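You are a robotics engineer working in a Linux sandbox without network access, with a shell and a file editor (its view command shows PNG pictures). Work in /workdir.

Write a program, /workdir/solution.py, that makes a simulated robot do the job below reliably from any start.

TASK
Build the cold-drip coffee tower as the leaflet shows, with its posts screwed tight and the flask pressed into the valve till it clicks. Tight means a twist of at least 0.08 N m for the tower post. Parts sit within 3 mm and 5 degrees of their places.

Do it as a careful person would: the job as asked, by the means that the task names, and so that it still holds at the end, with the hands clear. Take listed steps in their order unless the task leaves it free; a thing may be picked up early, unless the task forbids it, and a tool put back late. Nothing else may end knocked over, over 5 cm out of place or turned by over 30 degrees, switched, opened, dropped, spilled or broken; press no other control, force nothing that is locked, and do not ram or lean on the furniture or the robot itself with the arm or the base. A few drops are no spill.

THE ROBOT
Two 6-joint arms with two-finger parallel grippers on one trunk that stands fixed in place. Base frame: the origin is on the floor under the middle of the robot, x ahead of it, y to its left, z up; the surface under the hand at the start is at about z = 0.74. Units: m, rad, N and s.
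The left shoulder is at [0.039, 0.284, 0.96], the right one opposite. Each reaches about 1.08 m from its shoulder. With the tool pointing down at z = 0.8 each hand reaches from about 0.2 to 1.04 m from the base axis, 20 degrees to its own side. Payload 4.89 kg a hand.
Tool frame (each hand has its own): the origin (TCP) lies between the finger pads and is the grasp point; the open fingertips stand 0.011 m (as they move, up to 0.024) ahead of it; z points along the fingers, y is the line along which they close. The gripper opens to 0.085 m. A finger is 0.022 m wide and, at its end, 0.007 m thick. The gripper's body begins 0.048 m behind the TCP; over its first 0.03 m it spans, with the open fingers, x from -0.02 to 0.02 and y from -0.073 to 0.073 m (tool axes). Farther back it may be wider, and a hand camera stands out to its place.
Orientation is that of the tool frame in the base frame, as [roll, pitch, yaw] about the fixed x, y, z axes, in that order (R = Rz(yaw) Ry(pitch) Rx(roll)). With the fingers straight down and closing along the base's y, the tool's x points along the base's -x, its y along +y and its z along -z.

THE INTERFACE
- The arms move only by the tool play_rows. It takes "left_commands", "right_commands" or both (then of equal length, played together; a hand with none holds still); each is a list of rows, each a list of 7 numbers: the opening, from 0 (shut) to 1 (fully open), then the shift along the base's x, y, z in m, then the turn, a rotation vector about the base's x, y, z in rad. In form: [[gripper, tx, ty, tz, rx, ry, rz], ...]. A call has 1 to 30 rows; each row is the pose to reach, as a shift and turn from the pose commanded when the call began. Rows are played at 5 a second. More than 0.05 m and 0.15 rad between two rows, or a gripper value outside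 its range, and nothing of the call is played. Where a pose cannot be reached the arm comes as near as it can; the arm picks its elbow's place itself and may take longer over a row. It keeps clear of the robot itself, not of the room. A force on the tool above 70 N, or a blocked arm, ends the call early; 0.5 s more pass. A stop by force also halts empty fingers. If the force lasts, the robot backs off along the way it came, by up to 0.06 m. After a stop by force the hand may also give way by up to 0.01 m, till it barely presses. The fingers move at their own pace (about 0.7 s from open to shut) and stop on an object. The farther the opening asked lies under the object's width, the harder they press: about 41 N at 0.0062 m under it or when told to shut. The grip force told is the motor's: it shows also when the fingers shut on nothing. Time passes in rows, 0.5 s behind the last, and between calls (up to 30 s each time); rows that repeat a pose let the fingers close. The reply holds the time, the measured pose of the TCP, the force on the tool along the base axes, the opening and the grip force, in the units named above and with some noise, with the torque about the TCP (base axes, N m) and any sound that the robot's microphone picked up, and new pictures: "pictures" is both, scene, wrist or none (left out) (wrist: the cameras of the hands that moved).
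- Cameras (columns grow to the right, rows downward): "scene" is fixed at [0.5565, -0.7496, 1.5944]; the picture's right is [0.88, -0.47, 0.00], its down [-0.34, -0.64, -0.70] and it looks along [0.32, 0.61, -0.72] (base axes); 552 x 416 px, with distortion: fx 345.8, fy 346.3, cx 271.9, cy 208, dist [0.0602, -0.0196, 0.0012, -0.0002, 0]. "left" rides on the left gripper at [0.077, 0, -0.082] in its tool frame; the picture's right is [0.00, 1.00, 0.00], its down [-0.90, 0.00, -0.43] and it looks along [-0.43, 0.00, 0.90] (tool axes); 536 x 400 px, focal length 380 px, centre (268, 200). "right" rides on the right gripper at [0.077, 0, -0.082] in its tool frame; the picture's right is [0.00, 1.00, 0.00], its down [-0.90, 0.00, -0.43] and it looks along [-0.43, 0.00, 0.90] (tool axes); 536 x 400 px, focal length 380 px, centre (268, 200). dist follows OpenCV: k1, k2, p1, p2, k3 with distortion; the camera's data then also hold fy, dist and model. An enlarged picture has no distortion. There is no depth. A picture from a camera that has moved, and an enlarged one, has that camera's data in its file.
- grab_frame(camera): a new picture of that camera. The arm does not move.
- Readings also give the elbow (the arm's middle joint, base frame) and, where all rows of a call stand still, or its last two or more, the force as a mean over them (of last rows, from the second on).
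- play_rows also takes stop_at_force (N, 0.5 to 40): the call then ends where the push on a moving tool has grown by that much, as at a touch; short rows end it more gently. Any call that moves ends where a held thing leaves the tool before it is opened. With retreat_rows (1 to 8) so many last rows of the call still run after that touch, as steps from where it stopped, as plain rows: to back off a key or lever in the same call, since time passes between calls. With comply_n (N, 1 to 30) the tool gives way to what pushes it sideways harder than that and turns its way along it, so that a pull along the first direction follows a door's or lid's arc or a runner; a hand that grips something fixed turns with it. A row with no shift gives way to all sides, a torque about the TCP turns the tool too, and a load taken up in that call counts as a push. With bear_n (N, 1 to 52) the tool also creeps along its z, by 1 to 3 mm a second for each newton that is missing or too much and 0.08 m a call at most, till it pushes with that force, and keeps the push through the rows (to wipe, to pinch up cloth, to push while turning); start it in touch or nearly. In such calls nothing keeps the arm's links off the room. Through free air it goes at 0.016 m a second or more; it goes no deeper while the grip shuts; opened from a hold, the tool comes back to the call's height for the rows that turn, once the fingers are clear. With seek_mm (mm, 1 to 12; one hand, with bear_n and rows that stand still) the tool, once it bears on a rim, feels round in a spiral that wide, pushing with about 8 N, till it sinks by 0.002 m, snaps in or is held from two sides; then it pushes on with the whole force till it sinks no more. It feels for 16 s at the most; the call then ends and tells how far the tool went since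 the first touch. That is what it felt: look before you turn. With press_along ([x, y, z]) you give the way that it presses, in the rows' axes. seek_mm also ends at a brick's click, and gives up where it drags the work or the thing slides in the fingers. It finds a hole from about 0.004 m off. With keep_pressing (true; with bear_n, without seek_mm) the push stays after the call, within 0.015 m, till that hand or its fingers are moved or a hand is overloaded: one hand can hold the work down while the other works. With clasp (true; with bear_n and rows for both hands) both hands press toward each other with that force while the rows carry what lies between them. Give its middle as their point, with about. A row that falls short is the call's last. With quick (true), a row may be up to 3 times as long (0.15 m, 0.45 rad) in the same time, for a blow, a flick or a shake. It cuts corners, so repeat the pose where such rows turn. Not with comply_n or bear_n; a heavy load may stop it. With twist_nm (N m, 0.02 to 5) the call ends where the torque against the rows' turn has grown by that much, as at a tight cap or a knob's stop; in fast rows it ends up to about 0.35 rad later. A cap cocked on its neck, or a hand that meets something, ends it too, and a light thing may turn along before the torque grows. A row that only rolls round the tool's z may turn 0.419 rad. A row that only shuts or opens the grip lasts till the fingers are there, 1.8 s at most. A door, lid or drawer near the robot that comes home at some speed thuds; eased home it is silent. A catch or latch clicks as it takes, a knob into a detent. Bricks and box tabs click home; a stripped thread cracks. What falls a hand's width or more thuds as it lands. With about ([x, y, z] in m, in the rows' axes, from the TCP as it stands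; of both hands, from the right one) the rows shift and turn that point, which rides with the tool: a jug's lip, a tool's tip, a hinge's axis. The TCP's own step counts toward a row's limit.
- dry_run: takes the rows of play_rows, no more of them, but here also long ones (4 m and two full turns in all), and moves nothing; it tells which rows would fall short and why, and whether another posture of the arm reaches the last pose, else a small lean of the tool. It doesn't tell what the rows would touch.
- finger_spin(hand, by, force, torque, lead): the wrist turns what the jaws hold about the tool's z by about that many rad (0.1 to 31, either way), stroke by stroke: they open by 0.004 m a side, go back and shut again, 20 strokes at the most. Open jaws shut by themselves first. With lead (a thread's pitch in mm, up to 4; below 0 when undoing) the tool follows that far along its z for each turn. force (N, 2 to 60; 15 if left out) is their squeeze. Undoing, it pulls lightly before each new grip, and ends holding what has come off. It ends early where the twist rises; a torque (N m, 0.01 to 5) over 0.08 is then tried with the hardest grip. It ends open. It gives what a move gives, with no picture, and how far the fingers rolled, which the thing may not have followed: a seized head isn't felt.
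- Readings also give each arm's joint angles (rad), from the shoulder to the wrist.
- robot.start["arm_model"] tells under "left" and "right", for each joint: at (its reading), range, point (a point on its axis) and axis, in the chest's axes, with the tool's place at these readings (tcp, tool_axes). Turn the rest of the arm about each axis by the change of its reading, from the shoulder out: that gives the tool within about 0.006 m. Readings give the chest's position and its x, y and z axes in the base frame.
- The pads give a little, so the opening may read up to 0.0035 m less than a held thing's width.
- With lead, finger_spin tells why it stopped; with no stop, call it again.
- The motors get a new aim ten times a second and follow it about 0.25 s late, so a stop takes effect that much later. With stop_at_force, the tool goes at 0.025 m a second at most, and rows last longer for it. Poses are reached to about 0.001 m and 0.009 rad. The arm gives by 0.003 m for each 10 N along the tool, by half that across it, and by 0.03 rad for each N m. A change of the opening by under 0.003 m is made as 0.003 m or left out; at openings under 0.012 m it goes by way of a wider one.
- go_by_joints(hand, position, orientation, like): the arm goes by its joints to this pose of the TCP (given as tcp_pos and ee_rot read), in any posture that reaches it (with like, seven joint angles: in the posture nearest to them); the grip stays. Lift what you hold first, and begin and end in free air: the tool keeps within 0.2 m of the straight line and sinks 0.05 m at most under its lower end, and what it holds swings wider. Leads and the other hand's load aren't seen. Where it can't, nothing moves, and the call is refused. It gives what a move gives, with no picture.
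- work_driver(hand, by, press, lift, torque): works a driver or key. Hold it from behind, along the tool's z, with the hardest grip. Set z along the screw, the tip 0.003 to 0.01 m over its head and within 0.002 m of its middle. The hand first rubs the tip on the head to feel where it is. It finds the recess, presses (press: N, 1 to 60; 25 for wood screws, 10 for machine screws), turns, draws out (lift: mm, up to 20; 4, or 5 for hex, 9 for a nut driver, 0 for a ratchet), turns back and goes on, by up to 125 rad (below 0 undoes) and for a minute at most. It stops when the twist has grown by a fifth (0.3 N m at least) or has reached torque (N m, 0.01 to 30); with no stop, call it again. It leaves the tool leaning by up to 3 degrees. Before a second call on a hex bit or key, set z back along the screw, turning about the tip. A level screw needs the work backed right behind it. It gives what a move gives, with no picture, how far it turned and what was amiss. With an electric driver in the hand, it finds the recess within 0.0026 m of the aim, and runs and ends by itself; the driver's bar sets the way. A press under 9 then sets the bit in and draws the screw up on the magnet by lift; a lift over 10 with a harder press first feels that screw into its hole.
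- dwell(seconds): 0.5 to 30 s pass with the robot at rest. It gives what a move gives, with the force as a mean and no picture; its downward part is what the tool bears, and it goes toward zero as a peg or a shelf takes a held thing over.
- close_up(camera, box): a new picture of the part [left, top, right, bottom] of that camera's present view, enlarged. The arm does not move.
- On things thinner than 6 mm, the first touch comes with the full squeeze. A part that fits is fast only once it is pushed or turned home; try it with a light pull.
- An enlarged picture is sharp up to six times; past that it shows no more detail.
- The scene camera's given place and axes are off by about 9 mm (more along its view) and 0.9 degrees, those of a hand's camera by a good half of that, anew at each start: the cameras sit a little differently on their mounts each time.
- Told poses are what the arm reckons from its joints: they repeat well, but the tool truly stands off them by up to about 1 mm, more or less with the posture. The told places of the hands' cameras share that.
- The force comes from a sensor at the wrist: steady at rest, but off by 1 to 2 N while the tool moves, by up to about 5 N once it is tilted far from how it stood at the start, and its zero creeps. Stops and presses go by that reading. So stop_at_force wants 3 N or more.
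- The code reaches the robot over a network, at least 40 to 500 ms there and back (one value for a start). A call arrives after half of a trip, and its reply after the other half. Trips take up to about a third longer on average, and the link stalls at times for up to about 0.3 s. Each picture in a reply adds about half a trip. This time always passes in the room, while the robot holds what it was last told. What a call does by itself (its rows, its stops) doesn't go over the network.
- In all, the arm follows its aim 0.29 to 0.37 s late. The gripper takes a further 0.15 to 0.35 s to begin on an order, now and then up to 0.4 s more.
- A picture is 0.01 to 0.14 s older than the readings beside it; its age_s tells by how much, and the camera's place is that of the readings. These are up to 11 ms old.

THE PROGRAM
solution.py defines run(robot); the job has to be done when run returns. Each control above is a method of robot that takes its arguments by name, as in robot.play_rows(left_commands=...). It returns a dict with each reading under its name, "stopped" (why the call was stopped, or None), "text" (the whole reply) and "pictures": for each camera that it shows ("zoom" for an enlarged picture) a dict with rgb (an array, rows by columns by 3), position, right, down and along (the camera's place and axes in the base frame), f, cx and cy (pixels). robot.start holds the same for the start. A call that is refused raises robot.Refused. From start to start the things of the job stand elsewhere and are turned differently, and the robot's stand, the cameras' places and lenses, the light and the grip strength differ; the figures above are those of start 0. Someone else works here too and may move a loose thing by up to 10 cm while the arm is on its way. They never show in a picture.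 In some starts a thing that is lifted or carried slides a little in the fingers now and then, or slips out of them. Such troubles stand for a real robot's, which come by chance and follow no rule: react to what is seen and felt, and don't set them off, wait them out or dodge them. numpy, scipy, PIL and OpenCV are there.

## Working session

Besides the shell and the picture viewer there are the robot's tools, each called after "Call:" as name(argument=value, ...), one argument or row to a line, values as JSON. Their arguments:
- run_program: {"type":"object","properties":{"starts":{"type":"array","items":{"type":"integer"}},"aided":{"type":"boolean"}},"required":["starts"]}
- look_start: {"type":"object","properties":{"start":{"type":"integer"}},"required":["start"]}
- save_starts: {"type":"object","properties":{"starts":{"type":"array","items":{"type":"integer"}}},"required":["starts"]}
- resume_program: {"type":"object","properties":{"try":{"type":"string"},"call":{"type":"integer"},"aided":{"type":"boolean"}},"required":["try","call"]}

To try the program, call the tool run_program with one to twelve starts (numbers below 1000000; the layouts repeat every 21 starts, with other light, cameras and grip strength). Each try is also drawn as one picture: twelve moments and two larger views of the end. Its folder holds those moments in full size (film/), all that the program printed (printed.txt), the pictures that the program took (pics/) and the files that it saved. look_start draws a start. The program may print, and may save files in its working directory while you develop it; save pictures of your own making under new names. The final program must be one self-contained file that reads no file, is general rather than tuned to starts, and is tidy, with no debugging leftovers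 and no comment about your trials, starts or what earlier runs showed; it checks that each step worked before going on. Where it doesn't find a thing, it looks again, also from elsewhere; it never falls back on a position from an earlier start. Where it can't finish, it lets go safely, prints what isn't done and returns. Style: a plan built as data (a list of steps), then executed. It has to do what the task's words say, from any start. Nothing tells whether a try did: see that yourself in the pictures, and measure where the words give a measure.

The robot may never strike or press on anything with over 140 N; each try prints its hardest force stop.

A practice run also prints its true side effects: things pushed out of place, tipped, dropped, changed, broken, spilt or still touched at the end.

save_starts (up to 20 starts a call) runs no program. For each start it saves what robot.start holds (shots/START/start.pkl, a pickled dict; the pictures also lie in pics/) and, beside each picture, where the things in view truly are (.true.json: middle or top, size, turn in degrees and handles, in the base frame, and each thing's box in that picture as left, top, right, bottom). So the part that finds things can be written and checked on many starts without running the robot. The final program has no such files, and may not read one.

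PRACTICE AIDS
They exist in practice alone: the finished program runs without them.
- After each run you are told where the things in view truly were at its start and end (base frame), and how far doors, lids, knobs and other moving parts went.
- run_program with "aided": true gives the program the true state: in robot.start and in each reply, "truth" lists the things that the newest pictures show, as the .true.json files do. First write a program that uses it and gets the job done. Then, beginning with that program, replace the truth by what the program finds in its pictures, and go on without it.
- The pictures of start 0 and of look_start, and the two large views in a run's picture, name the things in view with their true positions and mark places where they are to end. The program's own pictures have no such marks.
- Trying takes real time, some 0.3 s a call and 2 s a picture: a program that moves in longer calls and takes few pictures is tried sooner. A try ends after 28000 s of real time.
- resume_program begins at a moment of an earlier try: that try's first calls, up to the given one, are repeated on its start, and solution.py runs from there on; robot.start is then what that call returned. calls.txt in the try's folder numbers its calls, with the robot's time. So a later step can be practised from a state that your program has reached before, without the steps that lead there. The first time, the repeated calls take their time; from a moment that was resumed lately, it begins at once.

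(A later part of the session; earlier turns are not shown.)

```bash
cd /workdir; cat src/g_grips.py src/h_hands.py
```

```text
# ---------------------------------------------------------------- choosing grips and places

TILTS = np.radians([0, 12, 25, 35, 45, 55, 65, 75, 90])
FROM_BELOW = np.radians([105, 115, 125, 135])
TIPPING = np.radians(60)
TAKING_PLAY, LEAVING_PLAY = 0.016, 0.009
STANDOFF, LONGEST_LEVER = 0.08, 0.08
FINGER_CORNER = np.array([0.011, 0.007])


@dataclass(eq=False)
class Grip:
    """The tool's pose in the part's frame, and the part's width between the pads."""
    tool: Pose
    width: float
    cost: float
    as_planned: bool = True


def grip_in(kind, zone, tilt, flip):
    """The pads' corners stay above the zone's floor, and off the table when the part lies or is upside down."""
    along, across = abs(np.cos(tilt)), abs(np.sin(tilt))
    bite = 10 if tilt < 0.9 else np.clip((zone.width / 2 - 2.5 - 11 * along) / across, 3, 10)
    corner = bite * along + 11 * across
    height = kind.height / MM - 2.5 - corner if tilt in FROM_BELOW else zone.floor + corner
    R = pitched(tilt) @ FINGERS_DOWN @ yawed(flip)
    tool = Pose(np.array([zone.out, 0, height]) * MM + (bite * MM - fingertip(zone.width * MM)) * R[:, 2], R)
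    cost = kind.zones.index(zone) / 2 + abs(tilt) * (0.6 if flip else 1.2) + (10 - bite) / 5
    return Grip(tool, zone.width * MM, cost)


@cache
def grips(kind):
    """Grips that lean about the line of the jaws, with the camera under or over the hand, the best first."""
    tilts = np.r_[TILTS, -TILTS[1:4] if kind.sides else [] if kind is POST else FROM_BELOW]
    return sorted((grip_in(kind, zone, tilt, flip) for zone in kind.zones for tilt in tilts
                   for flip in ((0, np.pi) if tilt or kind.sides else (0,))), key=lambda grip: grip.cost)


def backed(tool, distance):
    return tool.shifted(-distance * tool.axis)


def awkwardness(space, lines):
    """For each tool pose of some stacks that are passed in turn: more for little room or reach, infinite for none."""
    slack = np.min([joint_slack(posture(space.side, tools)[0]) for tools in lines], 0)
    cost = np.where(slack > 0.06, 6 * np.maximum(0.35 - slack, 0) + 0.05 / (0.5 + slack.clip(0)), np.inf)
    for tools in lines:
        left = np.flatnonzero(cost < np.inf)
        gaps = space.clearance(tools[left])
        cost[left] += np.where(gaps > 0.001, 3 * np.maximum(1 - gaps / 0.018, 0) ** 2 / len(lines), np.inf)
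    return cost


class Stop:
    """A pose at which a part is to be taken or left, among the things that stand on the bench by then."""

    def __init__(self, bench, thing, pose, taking, sink=0.0):
        self.kind, self.pose, self.taking, self.sink = thing.kind, pose, taking, sink
        self.others, self.own = bench.drums(thing), Thing(thing.kind, pose).drums()
        self.ceiling, self.shunned, self.known = bench.ceiling(pose.place(thing.kind.middle)), bench.shunned, {}

    def rise(self, grip):
        """How far off the hand begins to come in, and ends going out."""
        return max(STANDOFF, self.sink + 0.045, self.ceiling - (self.pose @ grip.tool).p[2])

    def away(self, tools):
        """Where the empty hand comes from or goes to: behind when it takes a part, but above among the posts."""
        return -tools.axis if self.taking and self.ceiling == TABLE else UP

    def lift(self, grip):
        """How far above this pose the part is carried: no higher than clears what it stands on or in."""
        if not self.sink and self.ceiling == TABLE:
            for lift in (0.032, 0.055):
                if depth_outside(self.pose.shifted(lift * UP).place(self.kind.points), self.others).min() > 0.015:
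                    return lift
        return self.rise(grip)

    def options(self, side, grip):
        """The part's poses here as it is turned about its axis, with this grip's cost and the wrist's roll for each."""
        if (side, grip) not in self.known:
            poses = self.pose.spun(np.linspace(0, 2 * np.pi, self.kind.sides or 120, endpoint=False))
            tools, rise = poses @ grip.tool, self.rise(grip)
            play = TAKING_PLAY if self.taking else LEAVING_PLAY
            spheres = hand_spheres(grip.width + play, play)
            steps = np.linspace(0, rise, 2 + int(rise / 0.03))
            space = Space(side, self.others, padded(spheres, 0.004 if self.sink else 0.002))
            cost = awkwardness(space, [tools.shifted(step * UP) for step in steps])
            cost[norm((tools.p - self.pose.place(self.kind.middle))[:, :2], axis=1) > LONGEST_LEVER] = np.inf
            cost += 6 * np.abs(tools.R[:, 2, 1])
            left = np.flatnonzero((cost < np.inf) & grip.as_planned)
            cost[left] += awkwardness(Space(side, np.vstack([self.others, self.own]), spheres),
                                      [tools[left].shifted(step * self.away(tools[left])) for step in steps])
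            self.known[side, grip] = poses, cost / 2, wrist_roll(side, tools)
        return self.known[side, grip]


@dataclass
class Move:
    """The part's pose at the start is turned about its axis to suit the grip."""
    side: str
    grip: Grip
    pose: Pose
    start: Stop
    end: Stop
    cost: float


def wrist_roll(side, tools):
    return np.nan_to_num(posture(side, tools)[0][:, 5])


def rolling_cost(angles):
    return 0.03 * np.abs(angles) + 0.3 * np.maximum(np.abs(angles) - 2, 0)


def plan_move(start, end):
    """The best arm and grip for taking a part from one stop to the other, or None."""
    best, least = None, np.inf
    for grip, side in product(grips(start.kind), SIDES):
        cost = grip.cost + start.shunned[side, grip]
        if cost < least and cost + end.options(side, grip)[1].min() < least:
            (poses, taking, rolls), (_, leaving, later_rolls) = start.options(side, grip), end.options(side, grip)
            costs = cost + taking + (leaving + rolling_cost(rolls[:, None] - later_rolls)).min(1)
            if costs.min() < least:
                best, least = Move(side, grip, poses[costs.argmin()], start, end, costs.min()), costs.min()
    return best


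def leaving_tilt(thing):
    """How a part is left on the table. One that is upside down is left leaning, from where it drops onto its foot."""
    return thing.kind.leans[0] if thing.kind.leans else TIPPING if thing.pose.tilt > 2.4 else 0


def spot_costs(bench, spots, room):
    """For spots on the table: more for little room, for a long reach and near the edge."""
    far = np.min([norm((spots - shoulder(side))[:, :2], axis=1) for side in SIDES], 0)
    near_edge = np.maximum(0.1 - bench.margin(spots), 0)
    return 8 * np.maximum(0.055 - room, 0) + 3 * np.maximum(far - 0.8, 0) + 2 * near_edge


def shoves(bench, thing):
    """Shifts over the table that are clear for a part, first those that bring it best into the open."""
    shifts = np.vstack([length * WAYS for length in (0.04, 0.07, 0.1)])
    swept = thing.pose.place(thing.kind.skin) + np.multiply.outer(np.linspace(0, 1, 8), shifts)[:, :, None]
    room, spots = depth_outside(swept, bench.drums(thing)).min(-1), thing.middle + shifts
    clear = room.min(0) > min(room[0, 0], 0.005) - 0.004
    clear &= bench.margin(spots) > min(0.08, bench.margin(thing.middle) + 0.02)
    return shifts[clear][np.argsort((norm(shifts, axis=1) + spot_costs(bench, spots, room[-1]))[clear])]


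def plan_shove(bench, thing):
    """The arm, the tool's pose behind a part and its stroke from there, for the best shove. None if there is none."""
    floor = thing.pose.place(thing.kind.points)[:, 2].min()
    if floor > TABLE + 0.045 or thing.kind in (POST, FLASK) and thing.pose.tilt < 0.2:
        return None
    tilts, headings, rolls = combinations(np.arange(5) * 0.2, np.arange(12) * np.pi / 6, np.arange(8) * np.pi / 4)
    turns = yawed(headings) @ pitched(tilts) @ FINGERS_DOWN @ yawed(rolls)
    heights = floor + 0.005 + np.abs(turns[:, 2, :2]) @ FINGER_CORNER
    for shift in shoves(bench, thing):
        way = shift / norm(shift)
        line = thing.middle - np.outer(np.arange(100) * 0.002, way)
        behind = line[np.argmax(depth_outside(line, thing.drums()) > 0.02)]
        tools, stroke = backed(Pose(behind * [1, 1, 0] + np.outer(heights, UP), turns), fingertip(0)), shift + 0.01 * way
        down, along = ([tools.shifted(share * by) for share in (0, 0.33, 0.67, 1)] for by in (STANDOFF * UP, stroke))
        costs = {side: awkwardness(Space(side, bench.drums(), hand_spheres(0)), down) + tilts
                 + awkwardness(Space(side, bench.drums(thing), hand_spheres(0)), along + [down[-1].shifted(stroke)])
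                 for side in SIDES}
        side = min(SIDES, key=lambda side: costs[side].min())
        if costs[side].min() < 6:
            return side, tools[costs[side].argmin()], stroke
    return None


def free_spots(bench, thing, site, tilt):
    """Poses on the table for a part, clear of the other things and of the base's way to its site, near ones first."""
    base, rest = bench.all(BASE)[0], thing.kind.resting(tilt)
    rest = rest.shifted(-rest.place(thing.kind.middle) * [1, 1, 0])
    radius = norm(rest.place(thing.kind.points)[:, :2], axis=1).max()
    headings = np.radians([0, 45, -45, 180, 90, -90, 135, -135] if tilt > 0.1 else [0])
    spots = GRID[::3, ::3].reshape(-1, 3)
    spots = spots[bench.margin(spots) > radius + 0.025]
    from_way = [norm(spots - point, axis=1) - BASE.radius - 0.02 for point in np.linspace(base.pose.p, site, 9)]
    room = np.min([bench.gaps(spots, spots, other) for other in bench.present(thing)] + from_way, 0) - radius
    cost = norm(spots - thing.middle, axis=1) + spot_costs(bench, spots, room)
    cost[room < 0.015] = np.inf
    for _ in range(6 if tilt > 0.1 else 20):
        if cost.min() == np.inf:
            return
        spot = spots[cost.argmin()]
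        cost[norm(spots - spot, axis=1) < 0.06] = np.inf
        ahead = bearing(spot - min(map(shoulder, SIDES), key=lambda joint: norm(spot - joint)))
        yield from (Pose(spot * [1, 1, 0], yawed(ahead + heading)) @ rest for heading in headings)


def choose_site(bench):
    """Where the base is to stand: in easy reach of both arms, with few things in its way."""
    base = bench.all(BASE)[0]
    sites = GRID.reshape(-1, 3)
    sites = np.vstack([base.pose.p, sites[(np.abs(sites[:, :2] - [0.7, 0]) < [0.16, 0.22]).all(1)]])
    left, right = (norm((sites - shoulder(side))[:, :2], axis=1) for side in ('left', 'right'))
    cost = norm(sites - base.pose.p, axis=1) + 60 * (np.maximum(left - 0.79, 0) + np.maximum(right - 0.765, 0))
    for angle in base.pose.yaw + THIRDS:
        posts = sites + HOLE_CIRCLE * MM * level(angle)
        cost += 100 * np.maximum(np.min([norm((posts - shoulder(side))[:, :2], axis=1) for side in SIDES], 0) - 0.82, 0)
    cost += 300 * np.maximum(BASE.radius + 0.01 - bench.margin(sites), 0)
    for thing in bench.present(base):
        lack = crowding(bench, thing, sites)
        cost += 600 * lack if thing.state == 'fixed' else (lack > 0) * (2.5 if thing.kind is FLASK else 0.5)
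    return sites[cost.argmin()]


def crowding(bench, thing, sites):
    """By how much a thing is too near to the base's way to each site, or to the tower that is to stand there."""
    start = bench.all(BASE)[0].pose.p
    on_the_way = min(0.012, bench.gaps(start, start[None], thing)[0] - BASE.radius - 0.003)
    return np.maximum(0, BASE.radius + np.maximum(on_the_way - bench.gaps(start, sites, thing),
                                                  0.025 - bench.gaps(sites, sites, thing)))
# ---------------------------------------------------------------- looking, taking and leaving

SAFE_HEIGHT = 1.14
SQUEEZE = 0.009
STANDING = [0.002, 0.002, FIRM, FIRM, FIRM, FIRM]


def parking(side):
    """Out of the other arm's way, with the camera on the table."""
    return Pose(np.array([0.45, 0.55 * SIDES[side], SAFE_HEIGHT]), yawed(-SIDES[side]) @ pitched(0.67) @ FINGERS_DOWN)


def survey_poses(side):
    sign, far = SIDES[side], pitched(0.45) @ FINGERS_DOWN @ yawed(2.6 * SIDES[side])
    return [Pose(np.array([x, y * sign, SAFE_HEIGHT]), R) for x, y, R in (
        (0.6, 0.45, FINGERS_DOWN), (0.6, 0.13, FINGERS_DOWN),
        (0.82, 0.1, yawed(-0.35 * sign) @ far), (0.84, 0.42, far))]


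def poses_across(side):
    """From where one arm surveys the other's half of the table."""
    sign = SIDES[side]
    return [Pose(np.array([x, y * sign, SAFE_HEIGHT]), yawed(-heading * sign) @ pitched(lean) @ FINGERS_DOWN)
            for x, y, heading, lean in ((0.52, -0.2, 1.3, 0.1), (0.63, -0.14, 0.8, 0.1), (0.74, -0.03, 1.4, 0.3))]


def cheapest(options, complaint):
    """The best arm and tool pose among options of an arm, a stack of poses and their costs."""
    arm, tools, costs = min(options, key=lambda option: option[2].min())
    if costs.min() > 10:
        raise Trouble(complaint)
    return arm, tools[costs.argmin()]


def between_pads(hold, grip):
    """A part's pose in the tool's frame, once the jaws have centred it and turned it square to their pads."""
    square = Pose(np.zeros(3), swing(hold.R @ grip.tool.R[:, 1], np.eye(3)[1])) @ hold
    return square.shifted([0, -square.place(grip.tool.p)[1], 0])


class Hands:
    """Both arms at the bench. One works while the other is parked."""

    def __init__(self, robot):
        self.arms, self.bench = {side: Arm(robot, side) for side in SIDES}, Bench()
        self.sought, self.just_found, self.last_grip = set(), set(), None

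    def space(self, arm, *without):
        spheres = hand_spheres(max(arm.width, arm.opening))
        if arm.load:
            skin = arm.hold.place(arm.load.kind.skin)
            spheres = np.vstack([spheres, np.c_[skin, np.full(len(skin), 0.004)]])
        return Space(arm.side, self.bench.drums(*without), spheres)

    def route(self, arm, goal):
        space = self.space(arm)
        path = find_route(space, arm.aim, goal, arm.load and self.bench.risk(min(arm.aim.p[2], goal.p[2])))
        arm.follow(path, np.clip(0.8 * space.clearance(path)[1:], 0.008, 0.04))

    def park(self, *arms):
        for arm in arms:
            if norm(arm.pose.p - parking(arm.side).p) > 0.02:
                self.route(arm, parking(arm.side))

    def travel(self, arm, goal):
        self.park(*[other for other in self.arms.values() if other is not arm])
        self.route(arm, goal)

    def check_way(self, arm, poses, *without):
        """Makes sure that the hand has room to go straight through these poses."""
        space = Space(arm.side, self.bench.drums(*without), hand_spheres(arm.width))
        if min(space.clearance(straight(start, end)).min() for start, end in zip([arm.aim] + poses, poses)) < -0.002:
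            raise Trouble('no room for the %s hand' % arm.side)

    def leave(self, arm):
        """Goes back out of a tight place by the way it came."""
        if arm.way_out:
            path, arm.way_out = straight(arm.aim, arm.way_out, 0.005), None
            arm.follow(path, np.interp(norm(path.p[1:] - path.p[0], axis=1), [0.01, 0.05], [0.006, 0.02]))

    def withdraw(self, arm, height):
        """Lifts the load to that height, with less force than would lift the tower. If it sticks, it is let go."""
        for _ in range(6):
            if not arm.feel(arm.aim.shifted(max(0.001, height - arm.load.pose.p[2]) * UP), 6):
                return
            arm.nudge(-0.001 * UP)
            arm.wiggle(0.002, 0)
        thing = arm.load
        self.let_go(arm)
        thing.state = 'lost'
        raise Trouble('the %s is stuck' % thing.kind.name)

    def look(self, arm):
        """Takes a picture, and notes any loose part that has gone from its place."""
        view = arm.look()
        for thing in self.bench.present(*self.sought):
            if thing.state == 'loose' and view.lacks(thing):
                thing.state = 'lost'
                say('gone:', thing.kind.name)  # DEV
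        return view

    def look_at(self, point, distance, tilts=(0.0, 0.3, 0.6), unlike=()):
        """Looks at a point, from another side than in the given views."""
        turns = np.array([yawed(heading) @ pitched(tilt) @ FINGERS_DOWN @ yawed(roll) for tilt in tilts
                          for heading in np.arange(16) * np.pi / 8 for roll in np.arange(8) * np.pi / 4])
        cameras = Pose(point - distance * turns[:, :, 2], turns)
        tools, options = cameras @ CAMERA.inverse(), []
        sight_lines = point - np.linspace(0.06, distance, 12)[:, None, None] * cameras.axis
        cost = 20 * np.maximum(0.02 - depth_outside(sight_lines, self.bench.drums()).min(0), 0)
        cost += sum(6 * np.maximum(cameras.axis @ view.camera.axis - 0.75, 0) for view in unlike)
        cost[tools.p[:, 0] < 0.42] = np.inf
        for arm in self.arms.values():
            arm.opening = FULL_OPENING
            space = self.space(arm)
            total = cost + awkwardness(space, [tools]) + 10 * (space.clearance(tools) < ROOMY) + 4 * arm.dazzled
            total += norm(tools.p - arm.pose.p, axis=1) + 0.1 * norm(turn_of(tools.R @ arm.pose.R.T), axis=1)
            options.append((arm, tools, total))
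        arm, tool = cheapest(options, 'no place to look from')
        self.travel(arm, tool)
        return self.look(arm)

    def find_again(self, thing):
        """Looks for a part where it was last, and then all over the table."""
        last = np.r_[thing.middle[:2].clip([0.6, -0.5], [0.95, 0.6]), TABLE]
        places = [np.array([x, y, TABLE]) for x in (0.65, 0.92) for y in (-0.45, -0.15, 0.15, 0.5)]
        views = []
        self.sought.add(thing)
        for place in [last, last] + sorted(places, key=lambda place: norm(place - last)):
            views.append(self.look_at(place, 0.42, unlike=views[-1:]))
            if len(views) > 1 and self.bench.search(thing, views[-6:]) and self.study(thing, views):
                return
        raise Trouble('the %s is nowhere in view' % thing.kind.name)

    def study(self, thing, views):
        """Adds close views of a part from three sides, and tells whether they bear out how it seems to lie."""
        for _ in range(2):
            seeming, close = Thing(thing.kind, thing.pose), []
            for share, tilts in ((0.5, (0.3, 0.6, 0.8)), (1.5, (0.3, 0.6, 0.8)), (1, (0.0, 0.3, 0.6))):
                point = seeming.pose.place(share * thing.kind.middle)
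                close.append(self.look_at(point, 0.2 + thing.kind.height / 3, tilts, close))
            views += close
            thing.state = 'lost'
            if not self.bench.search(thing, close):
                return False
            say('found again', thing.kind.name, thing.middle, 'tilt', np.degrees(thing.pose.tilt), 'moved', norm(thing.middle - seeming.middle) / MM)  # DEV
            verify(self, thing, close)  # DEV
            if norm(thing.middle - seeming.middle) < 0.03:
                break
        self.bench.review(thing, close)
        self.just_found.add(thing)
        return True

    def locate(self, thing, arm):
        """Fits a part in a close view. If it or any other part isn't where it was, the move has to be planned anew."""
        for other in set(self.arms.values()) - {arm}:
            self.look(other)
        view, others = self.look(arm), self.bench.present(thing)
        starts = [(0, (4, 2))] + [(spin, (16, 8, 4, 2)) for spin in ((0, 0.3, -0.3) if thing.kind.sides else (0,))]
        bodies = [fit([loose_body(Thing(thing.kind, thing.pose.spun(spin)))], [view], others, reaches)
                  for spin, reaches in starts]
        (ghost,) = max(bodies, key=lambda body: body.merit + 0.05 * (body is bodies[0])).things
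        seen = max(body.merit for body in bodies) >= 0.45
        say('locate', thing.kind.name, (ghost.pose.p - thing.pose.p) / MM, 'tilt', np.degrees(thing.pose.tilt), 'spin', np.degrees(wrapped(ghost.pose.yaw - thing.pose.yaw)), 'merits', *[body.merit for body in bodies])  # DEV
        show(view, [ghost], others)  # DEV
        if not seen and thing.state == 'loose' and thing not in self.just_found:
            thing.state = 'lost'
        if self.bench.lost():
            raise Trouble('the %s is not where it was' % self.bench.lost()[0].kind.name)
        if seen:
            shift, thing.pose = norm(ghost.middle - thing.middle), ghost.pose
            if shift > 0.008:
                raise Trouble('the %s has shifted' % thing.kind.name)

    def check_hold(self, arm, view):
        """Takes up any slide or swing of the load since it was last seen, and tells whether it moved far.

        Where the picture can't tell, the load is taken to hang as low as the fingers can hold it."""
        skin = arm.hold.place(arm.load.kind.skin)
        if not arm.holds_post_by_tip:
            arm.hold = arm.imprint.follow(view) @ arm.hold
        if arm.holds_post_by_tip or arm.imprint.is_lost:
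            up = arm.pose.R[2]
            arm.hold = arm.hold.shifted(-max((skin @ up).max() - fingertip(arm.width) * up[2], 0) * up)
        moved = norm(arm.hold.place(arm.load.kind.skin) - skin, axis=1).max()
        say('  hold', arm.imprint.agreement, *(['SLID', moved / MM, 'tilt', np.degrees((arm.pose @ arm.hold).tilt)] if moved > 1e-4 else []))  # DEV
        if moved > 0.004:
            arm.grip = replace(arm.grip, tool=arm.hold.inverse(), as_planned=False)
        arm.load.pose = arm.pose @ arm.hold
        show(view, [arm.load], self.bench.present(arm.load))  # DEV
        return moved > 0.004

    def take(self, thing, move):
        arm, grip = self.arms[move.side], move.grip
        thing.pose, rise, self.last_grip = move.pose, move.start.rise(grip), (move.side, grip)
        say('take', thing.kind.name, arm.side, 'tilt', np.degrees(np.arccos(-grip.tool.R[2, 2])), 'under' if grip.tool.R[2, 0] <= 0 else 'over')  # DEV
        arm.opening, away = grip.width + TAKING_PLAY, rise * move.start.away(thing.pose @ grip.tool)
        self.travel(arm, (thing.pose @ grip.tool).shifted(away))
        self.locate(thing, arm)
        tool = thing.pose @ grip.tool
        self.check_way(arm, [tool.shifted(away), tool, tool.shifted(rise * UP)], thing)
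        arm.way_out = tool.shifted(away)
        arm.shift(arm.way_out)
        if arm.feel(tool, 6):
            thing.state = 'lost'
            raise Trouble('the fingers met something on their way to the %s' % thing.kind.name)
        arm.set_opening(grip.width - SQUEEZE)
        say('  width', arm.width / MM, 'force', arm.force)  # DEV
        if not -0.005 < arm.width - grip.width < 0.002:
            arm.set_opening(grip.width + TAKING_PLAY)
            thing.state = 'lost'
            raise Trouble('the fingers did not close on the %s' % thing.kind.name)
        arm.load, arm.grip, arm.origin, thing.state = thing, grip, thing.pose, 'held'
        arm.hold = between_pads(arm.pose.inverse() @ thing.pose, grip)
        self.learn_hold(arm)
        arm.way_out = arm.aim.shifted(move.start.lift(grip) * UP)
        if move.start.ceiling > TABLE:
            self.withdraw(arm, thing.pose.p[2] + rise)
        self.leave(arm)
        return arm

    def learn_hold(self, arm):
        """Sees how a part that still stands sits in the fingers, and lets go of it if that isn't as it should be."""
        view, thing, fits = arm.look(), arm.load, []
        for shift in (0, -0.004, 0.004, -0.008, 0.008):
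            ghost = Thing(thing.kind, (arm.pose @ arm.hold).shifted(shift * np.cross(arm.pose.R[:, 1], UP)))
            body = fit([Body([ghost], STANDING, Pose(ghost.middle))], [view], self.bench.present(thing), (6, 3, 2))
            fits.append((body.merit, arm.pose.inverse() @ ghost.pose))
        merit, seen = max(fits, key=lambda found: found[0] + 0.1 * (found is fits[0]))
        say('  stands', merit, (seen.p - arm.hold.p) / MM, *['%.2f' % f[0] for f in fits])  # DEV
        show(view, [Thing(thing.kind, arm.pose @ seen)], self.bench.present(thing))  # DEV
        if merit < 0.3 or norm(seen.p - arm.hold.p) > 0.004:
            self.let_go(arm)
            thing.state = 'lost'
            raise Trouble('the %s sat askew in the fingers' % thing.kind.name)
        arm.hold = arm.hold.shifted((seen.p - arm.hold.p) * [1, 0, 1] * (merit > 0.4))
        arm.imprint = Imprint(view, seen, thing.kind)

    def let_go(self, arm):
        thing, arm.load = arm.load, None
        thing.state = 'loose'
        arm.set_opening(arm.width + LEAVING_PLAY)
        self.leave(arm)

    def carry(self, arm, stop):
        """Takes the load to above a stop, anew if it has slid on the way. Gives its pose there and the last picture."""
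        for _ in range(4):
            poses, costs, rolls = stop.options(arm.side, arm.grip)
            if costs.min() == np.inf:
                break
            pose = poses[np.argmin(costs + rolling_cost(rolls - wrist_roll(arm.side, stacked([arm.aim]))))]
            tool = pose @ arm.hold.inverse()
            self.travel(arm, tool.shifted(stop.lift(arm.grip) * UP))
            view = self.look(arm)
            if not self.check_hold(arm, view):
                arm.way_out = tool.shifted(stop.rise(arm.grip) * UP)
                return pose, view
        raise Trouble('the %s has slid too far in the fingers' % arm.load.kind.name)

    def set_down(self, arm, stop):
        """Feels the load down onto the table. If it can't stay as it is left, it has to be looked for."""
        thing, (pose, _) = arm.load, self.carry(arm, stop)
        arm.shift(arm.holding_at(Pose(np.r_[pose.p[:2], thing.pose.p[2]], pose.R)))
        tool = arm.holding_at(pose)
        if not arm.feel(tool.shifted(0.006 * UP)):
            unsure = arm.holds_post_by_tip or arm.imprint.is_lost
            arm.feel(tool.shifted(-(0.06 if unsure else 0.008) * UP), 3.5, 0.0015)
        say('set down', thing.kind.name, pose.p, np.degrees(pose.tilt), (thing.pose.p - pose.p) / MM)  # DEV
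        if thing.pose.p[2] - pose.p[2] > 0.02:
            raise Trouble('the %s met something above the table' % thing.kind.name)
        self.let_go(arm)
        thing.pose = alike(thing, pose)
        if thing.settled(stances(thing.kind, True))[1] > 0.002:
            thing.state = 'lost'

    def shove(self, thing):
        """Pushes a part that no grip suits out into the open with shut fingers, and tells whether there was a way."""
        shove, before = plan_shove(self.bench, thing), thing.middle
        if shove:
            side, tool, stroke = shove
            say('shove', thing.kind.name, side, stroke / MM, 'tilt', np.degrees(np.pi - tool.tilt))  # DEV
            arm = self.arms[side]
            arm.opening = 0.0
            self.travel(arm, tool.shifted(STANDOFF * UP))
            self.locate(thing, arm)
            tool, thing.state = tool.shifted(thing.middle - before), 'lost'
            arm.way_out = tool.shifted(STANDOFF * UP)
            arm.shift(arm.way_out)
            if not arm.feel(tool):
                arm.feel(tool.shifted(stroke), 8, 0.003)
                say('  shoved', (arm.pose.p - tool.p) / MM, arm.force)  # DEV
                thing.pose = thing.pose.shifted(arm.pose.p - tool.p)
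                arm.nudge(-0.008 * stroke / norm(stroke))
                arm.way_out = arm.aim.shifted(STANDOFF * UP)
            self.leave(arm)
        return bool(shove)

    def put_back(self, arm):
        """Sets the load down where it was taken from, or else on a free spot."""
        thing, site = arm.load, self.bench.all(BASE)[0].pose.p
        spots = (free_spots(self.bench, thing, site, tilt) for tilt in (leaving_tilt(thing), thing.pose.tilt))
        for pose in chain([arm.origin], *spots):
            try:
                return self.set_down(arm, Stop(self.bench, thing, pose, False))
            except Slipped:
                raise
            except Trouble:
                self.leave(arm)
        raise Trouble('no place to put the %s down' % thing.kind.name)
```

```bash
cd /workdir; sed -n 1,330p src/i_build.py
```

```text
# ---------------------------------------------------------------- building

LEAD, THREAD_DEPTH, FEWEST_RADIANS = 1.25, 3.5 * MM, 15
TIGHT, WIDE, EASY = 0.14, 0.07, 2.5
PRESSES = (34, 44, 52, 56, 56)
RECESS_FLOOR = TABLE + 0.018
# Ways of fitting the tower: each stage has the spread of the shift and of the turn, and its reaches in pixels.
BARELY_MOVED = [(0.0004, 0.004, (4, 2))]
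MOVED = [(0.01, FIRM, (12, 6)), (0.01, 0.1, (3, 2))]
TURNED = [(0.01, FIRM, (12, 6)), (0.01, 0.1, (8, 4, 2))]


@dataclass(eq=False)
class Step:
    """A part goes onto another, with its lowest point so high above the other's. The last stretch is inside."""
    words: str
    action: object
    part: Kind = None
    onto: Kind = None
    height: float = 0
    inside: float = 0
    corner: int = None


def bearers(bench, step):
    """The built parts that take the step's part."""
    things = [thing for thing in bench.all(step.onto) if thing.state == 'built']
    if step.onto is POST:
        base = bench.all(BASE)[0].pose
        things.sort(key=lambda post: (bearing(base.inverse().place(post.pose.p)) + 1) % (2 * np.pi))
        return things if step.corner is None else things[step.corner:step.corner + 1]
    return things


def goal(bench, step):
    things = bearers(bench, step)
    middle = np.mean([thing.pose.p for thing in things], 0)
    frame = Pose(middle + step.height * MM * UP, yawed(bearing(things[0].pose.p - middle)))
    if step.part is POST:
        return frame.shifted(HOLE_CIRCLE * MM * level(things[0].pose.yaw + THIRDS[step.corner]))
    return frame


def near_goal(bench, step, thing):
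    return bool(bearers(bench, step)) and norm((thing.pose.p - goal(bench, step).p)[:2]) < 0.04


def tower_stop(bench, step, thing):
    return Stop(bench, thing, goal(bench, step), False, step.inside * MM)


def next_part(bench, step):
    """A part for the step. Of several, one that has fallen comes first, then one that the others don't hem in."""
    return min((thing for thing in bench.all(step.part) if thing.state != 'built'),
               key=lambda thing: (thing.pose.tilt < 0.2, thing.pose.p[1] + thing.pose.p[0] / 2))


def foresee(bench, site, plan):
    """For each step that fits a part: the step, its part and the bench as it will be by then."""
    copies = {thing: Thing(thing.kind, thing.pose, thing.state) for thing in bench.things}
    later = replace(bench, things=list(copies.values()))
    base = later.all(BASE)[0]
    base.pose, base.state = Pose(site, base.pose.R), 'built'
    for step in plan:
        if step.onto:
            part = next_part(later, step)
            yield step, next(thing for thing in copies if copies[thing] is part), later, part
            part.pose, part.state = goal(later, step), 'built'


def direct_move(bench, step, thing):
    return plan_move(Stop(bench, thing, thing.pose, True), tower_stop(bench, step, thing))


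def plan_relay(bench, thing, site, later, part, step, direct=None):
    """A move to a free spot from which the part goes into the tower by its step, if that beats the direct move."""
    start, end = Stop(bench, thing, thing.pose, True), tower_stop(later, step, part)
    best, least, tilt = None, direct.cost if direct else np.inf, leaving_tilt(thing)
    if least < EASY or not plan_move(start, start):
        return None
    for count, pose in enumerate(free_spots(bench, thing, site, tilt)):
        rest = Pose(np.r_[pose.place(thing.kind.middle)[:2], TABLE]) if tilt == TIPPING else pose
        onward = plan_move(Stop(later, part, rest, True), end)
        move = onward and plan_move(start, Stop(bench, thing, pose, False))
        if move and move.cost + onward.cost < least:
            best, least = move, move.cost + onward.cost
        if (best or count > 7) and least < 4 + 0.3 * count:
            break
    return best


def probe_offsets(spread):
    """Shifts at which a part is tried: none, then rings of that spacing."""
    rings = [(1, 6)] if spread == 0.001 else [(1, 6), (2, 12)] if spread else []
    return [np.zeros(3)] + [ring * spread * level(2 * np.pi * k / count) for ring, count in rings for k in range(count)]


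class Builder(Hands):
    def __init__(self, robot, plan):
        super().__init__(robot)
        self.plan, self.done, self.tower_in_doubt = [replace(step) for step in plan], {}, False

    @property
    def base(self):
        return self.bench.all(BASE)[0]

    def undone(self):
        return [step for step in self.plan if step not in self.done]

    def tower(self):
        return [thing for thing in self.bench.things if thing.state == 'built']

    def survey(self, step):
        bench, views = self.bench, []
        for arm in self.arms.values():
            arm.shift(Pose(np.r_[arm.pose.p[:2], max(SAFE_HEIGHT, arm.pose.p[2])], arm.pose.R), 0.04)
        bench.things = []
        for arm in self.arms.values():
            views += self.tour(arm, survey_poses(arm.side))
        for arm, other in permutations(self.arms.values()):
            if other.dazzled:
                views += self.tour(arm, poses_across(arm.side))
        bench.map_table(views)
        bench.take_stock(views)
        bench.calibrate(views)
        for place in [(x, y, TABLE) for y in (-0.3, 0.0, 0.4) for x in (0.65, 0.9)]:
            if bench.missing():
                views.append(self.look_at(np.array(place), 0.5))
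                bench.map_table(views)
                bench.take_stock(views)
        if set(bench.missing()) - {BLOCK}:
            raise Trouble('not in view: ' + ', '.join(kind.name for kind in bench.missing()))
        for arm in reversed(self.arms.values()):
            views += self.circle_base(arm)
        bench.calibrate(views)
        bench.refit(views)
        bench.calibrate(views)
        bench.map_table(views)
        audit(self)  # DEV

    def tour(self, arm, poses):
        for pose in poses:
            self.travel(arm, pose)
            yield arm.look()

    def circle_base(self, arm):
        """Views of the base from near and far with the wrist rolled, which tell how the camera sits."""
        top, views = self.base.pose.p + BASE.height * UP, []
        tilts, headings = combinations(np.arange(0, 0.8, 0.1), np.arange(-0.9, 1, 0.3))
        leans = yawed(bearing(top - shoulder(arm.side)) + headings) @ pitched(tilts) @ FINGERS_DOWN
        for distance, roll in ((0.3, 2), (0.3, 0), (0.3, -2), (0.13, -2), (0.13, 0), (0.13, 2)):
            tools = backed(Pose(top, leans @ yawed(roll * SIDES[arm.side])), distance)
            cost = awkwardness(self.space(arm), [tools]) + tilts + 0.1 * np.abs(headings)
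            if cost.min() < 2:
                self.travel(arm, tools[cost.argmin()])
                views.append(arm.look())
        return views

    def find_lost(self):
        if self.tower_in_doubt:
            self.find_tower()
        for _ in self.bench.things:
            for thing in self.bench.lost()[:1]:
                self.find_again(thing)

    def move_tower(self, base_pose):
        change = Pose(base_pose.p, yawed(base_pose.yaw - self.base.pose.yaw)) @ Pose(-self.base.pose.p)
        for thing in self.tower():
            thing.pose = change @ thing.pose

    def fit_tower(self, views, stages):
        """How well all that is built fits the views as one body, and the base's pose in that fit."""
        ghosts = {thing: replace(thing) for thing in self.tower()}
        for shift, yaw, reaches in stages:
            body = Body(list(ghosts.values()), [shift, shift, FIRM, FIRM, FIRM, yaw], Pose(ghosts[self.base].pose.p))
            fit([body], views, self.bench.present(*ghosts), reaches)
        say('  tower', (ghosts[self.base].pose.p - self.base.pose.p)[:2] / MM, np.degrees(wrapped(ghosts[self.base].pose.yaw - self.base.pose.yaw)), 'support', body.support, body.marks)  # DEV
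        stages is MOVED or show(views[-1], list(ghosts.values()), self.bench.present(*ghosts))  # DEV
        return body, ghosts[self.base].pose

    def sight_tower(self, view, stages=BARELY_MOVED):
        """Follows the tower, if the picture shows enough of it. A larger move counts only if it fits much better."""
        fits = [self.fit_tower([view], way) for way in (stages, MOVED)]
        body, pose = fits[int(fits[1][0].support > fits[0][0].support + 0.15)]
        if body.marks >= 35 and body.found:
            self.move_tower(pose)
        elif body.marks >= 70 and self.base not in self.just_found:
            self.tower_in_doubt = True
            raise Trouble('the tower is not where it was')

    def find_tower(self):
        """Finds the base again, and its heading by the posts. While it is bare, its site is chosen anew."""
        tower, base, before, views = self.tower(), self.base, self.base.pose, []
        for _ in range(3):
            views.append(self.look_at(base.middle, 0.55, (0.0, 0.2, 0.4), views))
        others = self.bench.present(*tower)
        found = Search(BASE, views, others).best(stances(BASE), self.bench.is_possible)
        if not found:
            raise Trouble('the tower is nowhere in view')
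        self.move_tower(alike(base, found.pose))
        posts = [base.pose.inverse() @ thing.pose for thing in tower if thing.kind is POST]
        if posts:
            search, poses = Search(POST, views, others), Pose(base.pose.p, before.R).spun(np.linspace(-1.04, 1.04, 150))
            evidence = sum(search.evidence(poses @ post)[0] for post in posts)
            self.move_tower(poses[gaussian_filter1d(evidence, 2).argmax()])
            self.move_tower(self.fit_tower(views, TURNED[1:])[1])
        self.tower_in_doubt = False
        self.just_found.add(base)
        if tower == [base] and norm(base.pose.p - before.p) > 0.01:
            base.state = 'loose'
            raise Trouble('the base has been moved')

    def relay(self, thing, move):
        self.set_down(self.take(thing, move), move.end)

    def next_relay(self, site):
        """The next part to put aside, being in the base's way or out of reach once the tower stands, and its move."""
        hemmed_in = None
        for step, thing, later, part in foresee(self.bench, site, self.plan):
            in_the_way = crowding(self.bench, thing, site[None])[0] > 0
            direct = None if in_the_way and thing.kind is not POST else direct_move(later, step, part)
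            move = plan_relay(self.bench, thing, site, later, part, step, direct)
            if move:
                return thing, move
            if in_the_way and not direct:
                hemmed_in = thing
        if hemmed_in:
            self.shove(hemmed_in)
            raise Trouble('no way to put the %s aside' % hemmed_in.kind.name)
        return None

    def place_base(self, step):
        """Clears a site that both arms reach, and slides the base there."""
        base, site = self.base, choose_site(self.bench)
        say('site', site, 'from', base.pose.p)  # DEV
        for _ in range(20):
            self.find_lost()
            relay = self.next_relay(site)
            if relay:
                self.relay(*relay)
            elif norm(site - base.pose.p) > 0.008:
                self.slide_base(base, site)
            else:
                base.state = 'built'
                return base
        raise Trouble('the base did not get to its site')

    def plan_slide(self, site, way):
        """The arm that best draws the base to the site, and its tool's pose at the floor of the recess."""
        start, options = self.base.pose.p, []
        tilts, headings, rolls = combinations(np.arange(7) / 10, np.arange(-4, 5) * 0.3, np.arange(12) * np.pi / 6)
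        tips = np.linspace(start + 0.014 * way, site + 0.026 * way, 5) + (RECESS_FLOOR - TABLE) * UP
        tips = np.vstack([tips, tips[[0, -1]] + STANDOFF * UP])
        for arm in self.arms.values():
            turns = yawed(bearing(start - shoulder(arm.side)) + headings) @ pitched(tilts) @ FINGERS_DOWN @ yawed(rolls)
            lines = [backed(Pose(tip, turns), fingertip(0)) for tip in tips]
            cost = awkwardness(Space(arm.side, self.bench.drums(self.base), hand_spheres(0)), lines)
            options.append((arm, lines[0], cost + 2 * tilts + 0.3 * np.abs(np.sin(rolls))))
        return cheapest(options, 'the base is out of reach')

    def slide_base(self, base, site):
        """Draws the base along by its recess, with the fingers shut."""
        way = (site - base.pose.p) / norm(site - base.pose.p)
        arm, tool = self.plan_slide(site, way)
        arm.opening, before = 0.0, base.pose.p
        self.travel(arm, tool.shifted(STANDOFF * UP))
        self.locate(base, arm)
        tool = tool.shifted(base.pose.p - before + np.abs(tool.R[2, :2]) @ FINGER_CORNER * UP)
        arm.shift(tool.shifted(0.02 * UP))
        arm.way_out = tool.shifted(STANDOFF * UP)
        if not arm.feel(tool.shifted(-0.01 * UP), 4, 0.002) or arm.pose.p[2] > tool.p[2] + 0.0035:
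            base.state = 'lost'
            raise Trouble('the fingers did not find the recess')
        say('recess at', (arm.pose.p - tool.p) / MM, arm.side, 'tilt', np.degrees(np.pi - tool.tilt))  # DEV
        whole = site - base.pose.p + 0.012 * way
        count = int(norm(whole) / 0.004) + 1
        for rows in np.array_split(np.arange(count), count // 30 + 1):
            arm.rows(np.outer(rows - rows[0] + 1, [*whole / count, 0, 0, 0]), bear_n=15, press_along=[0, 0, -1])
        base.pose, arm.way_out = Pose(site, base.pose.R), arm.pose.shifted(STANDOFF * UP)
        self.leave(arm)
        if not self.bench.search(base, [self.look_at(site, 0.33, (0.0, 0.2))]):
            base.state = 'lost'
        say('base now', (base.pose.p - site) / MM)  # DEV

    def fit_part(self, step):
        """Seats a part in the tower, unless it has slipped right into its place."""
        for thing in self.bench.all(step.part):
            if thing.state == 'askew':
                self.uncover(step)
                self.find_again(thing)
            elif self.has_slipped_in(thing, step):
                return thing
        arm = self.bring(step)
        thing = arm.load
        self.let_go(arm)
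        if not self.confirm(thing, step, [self.look(arm)]):
            raise Trouble('the %s did not stay in its place' % thing.kind.name)
        return thing

    def has_slipped_in(self, thing, step):
        return thing.state == 'lost' and near_goal(self.bench, step, thing) and self.confirm(thing, step, [])

    def bring(self, step):
        """Takes the step's part to its place, and gives the arm that holds it there."""
        arm = self.fetch(step)
        self.seat(arm, step, self.carry(arm, tower_stop(self.bench, step, arm.load))[1])
        return arm

    def fetch(self, step):
        """Takes the step's part in a grip that suits its place, by way of free spots if it has to be gripped anew."""
        for count in range(6):
            self.find_lost()
            thing = next_part(self.bench, step)
            direct = direct_move(self.bench, step, thing)
            if self.put_aside(thing, step, direct):
                continue
            if direct:
                return self.take(thing, direct)
            remedies = (self.shove, self.make_room) if count % 2 else (self.make_room, self.shove)
            if not any(remedy(thing) for remedy in remedies):
                break
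        if norm((thing.middle - self.base.pose.p)[:2]) < BASE.radius:
            self.dig_out(thing)
        thing.state = 'lost'
        raise Trouble('no grip takes the %s to its place' % thing.kind.name)

    def put_aside(self, thing, step, direct=None):
        """Moves a part to a free spot, if there is one that beats the direct move, and tells whether it did."""
        move = plan_relay(self.bench, thing, self.base.pose.p, self.bench, thing, step, direct)
        if move:
```

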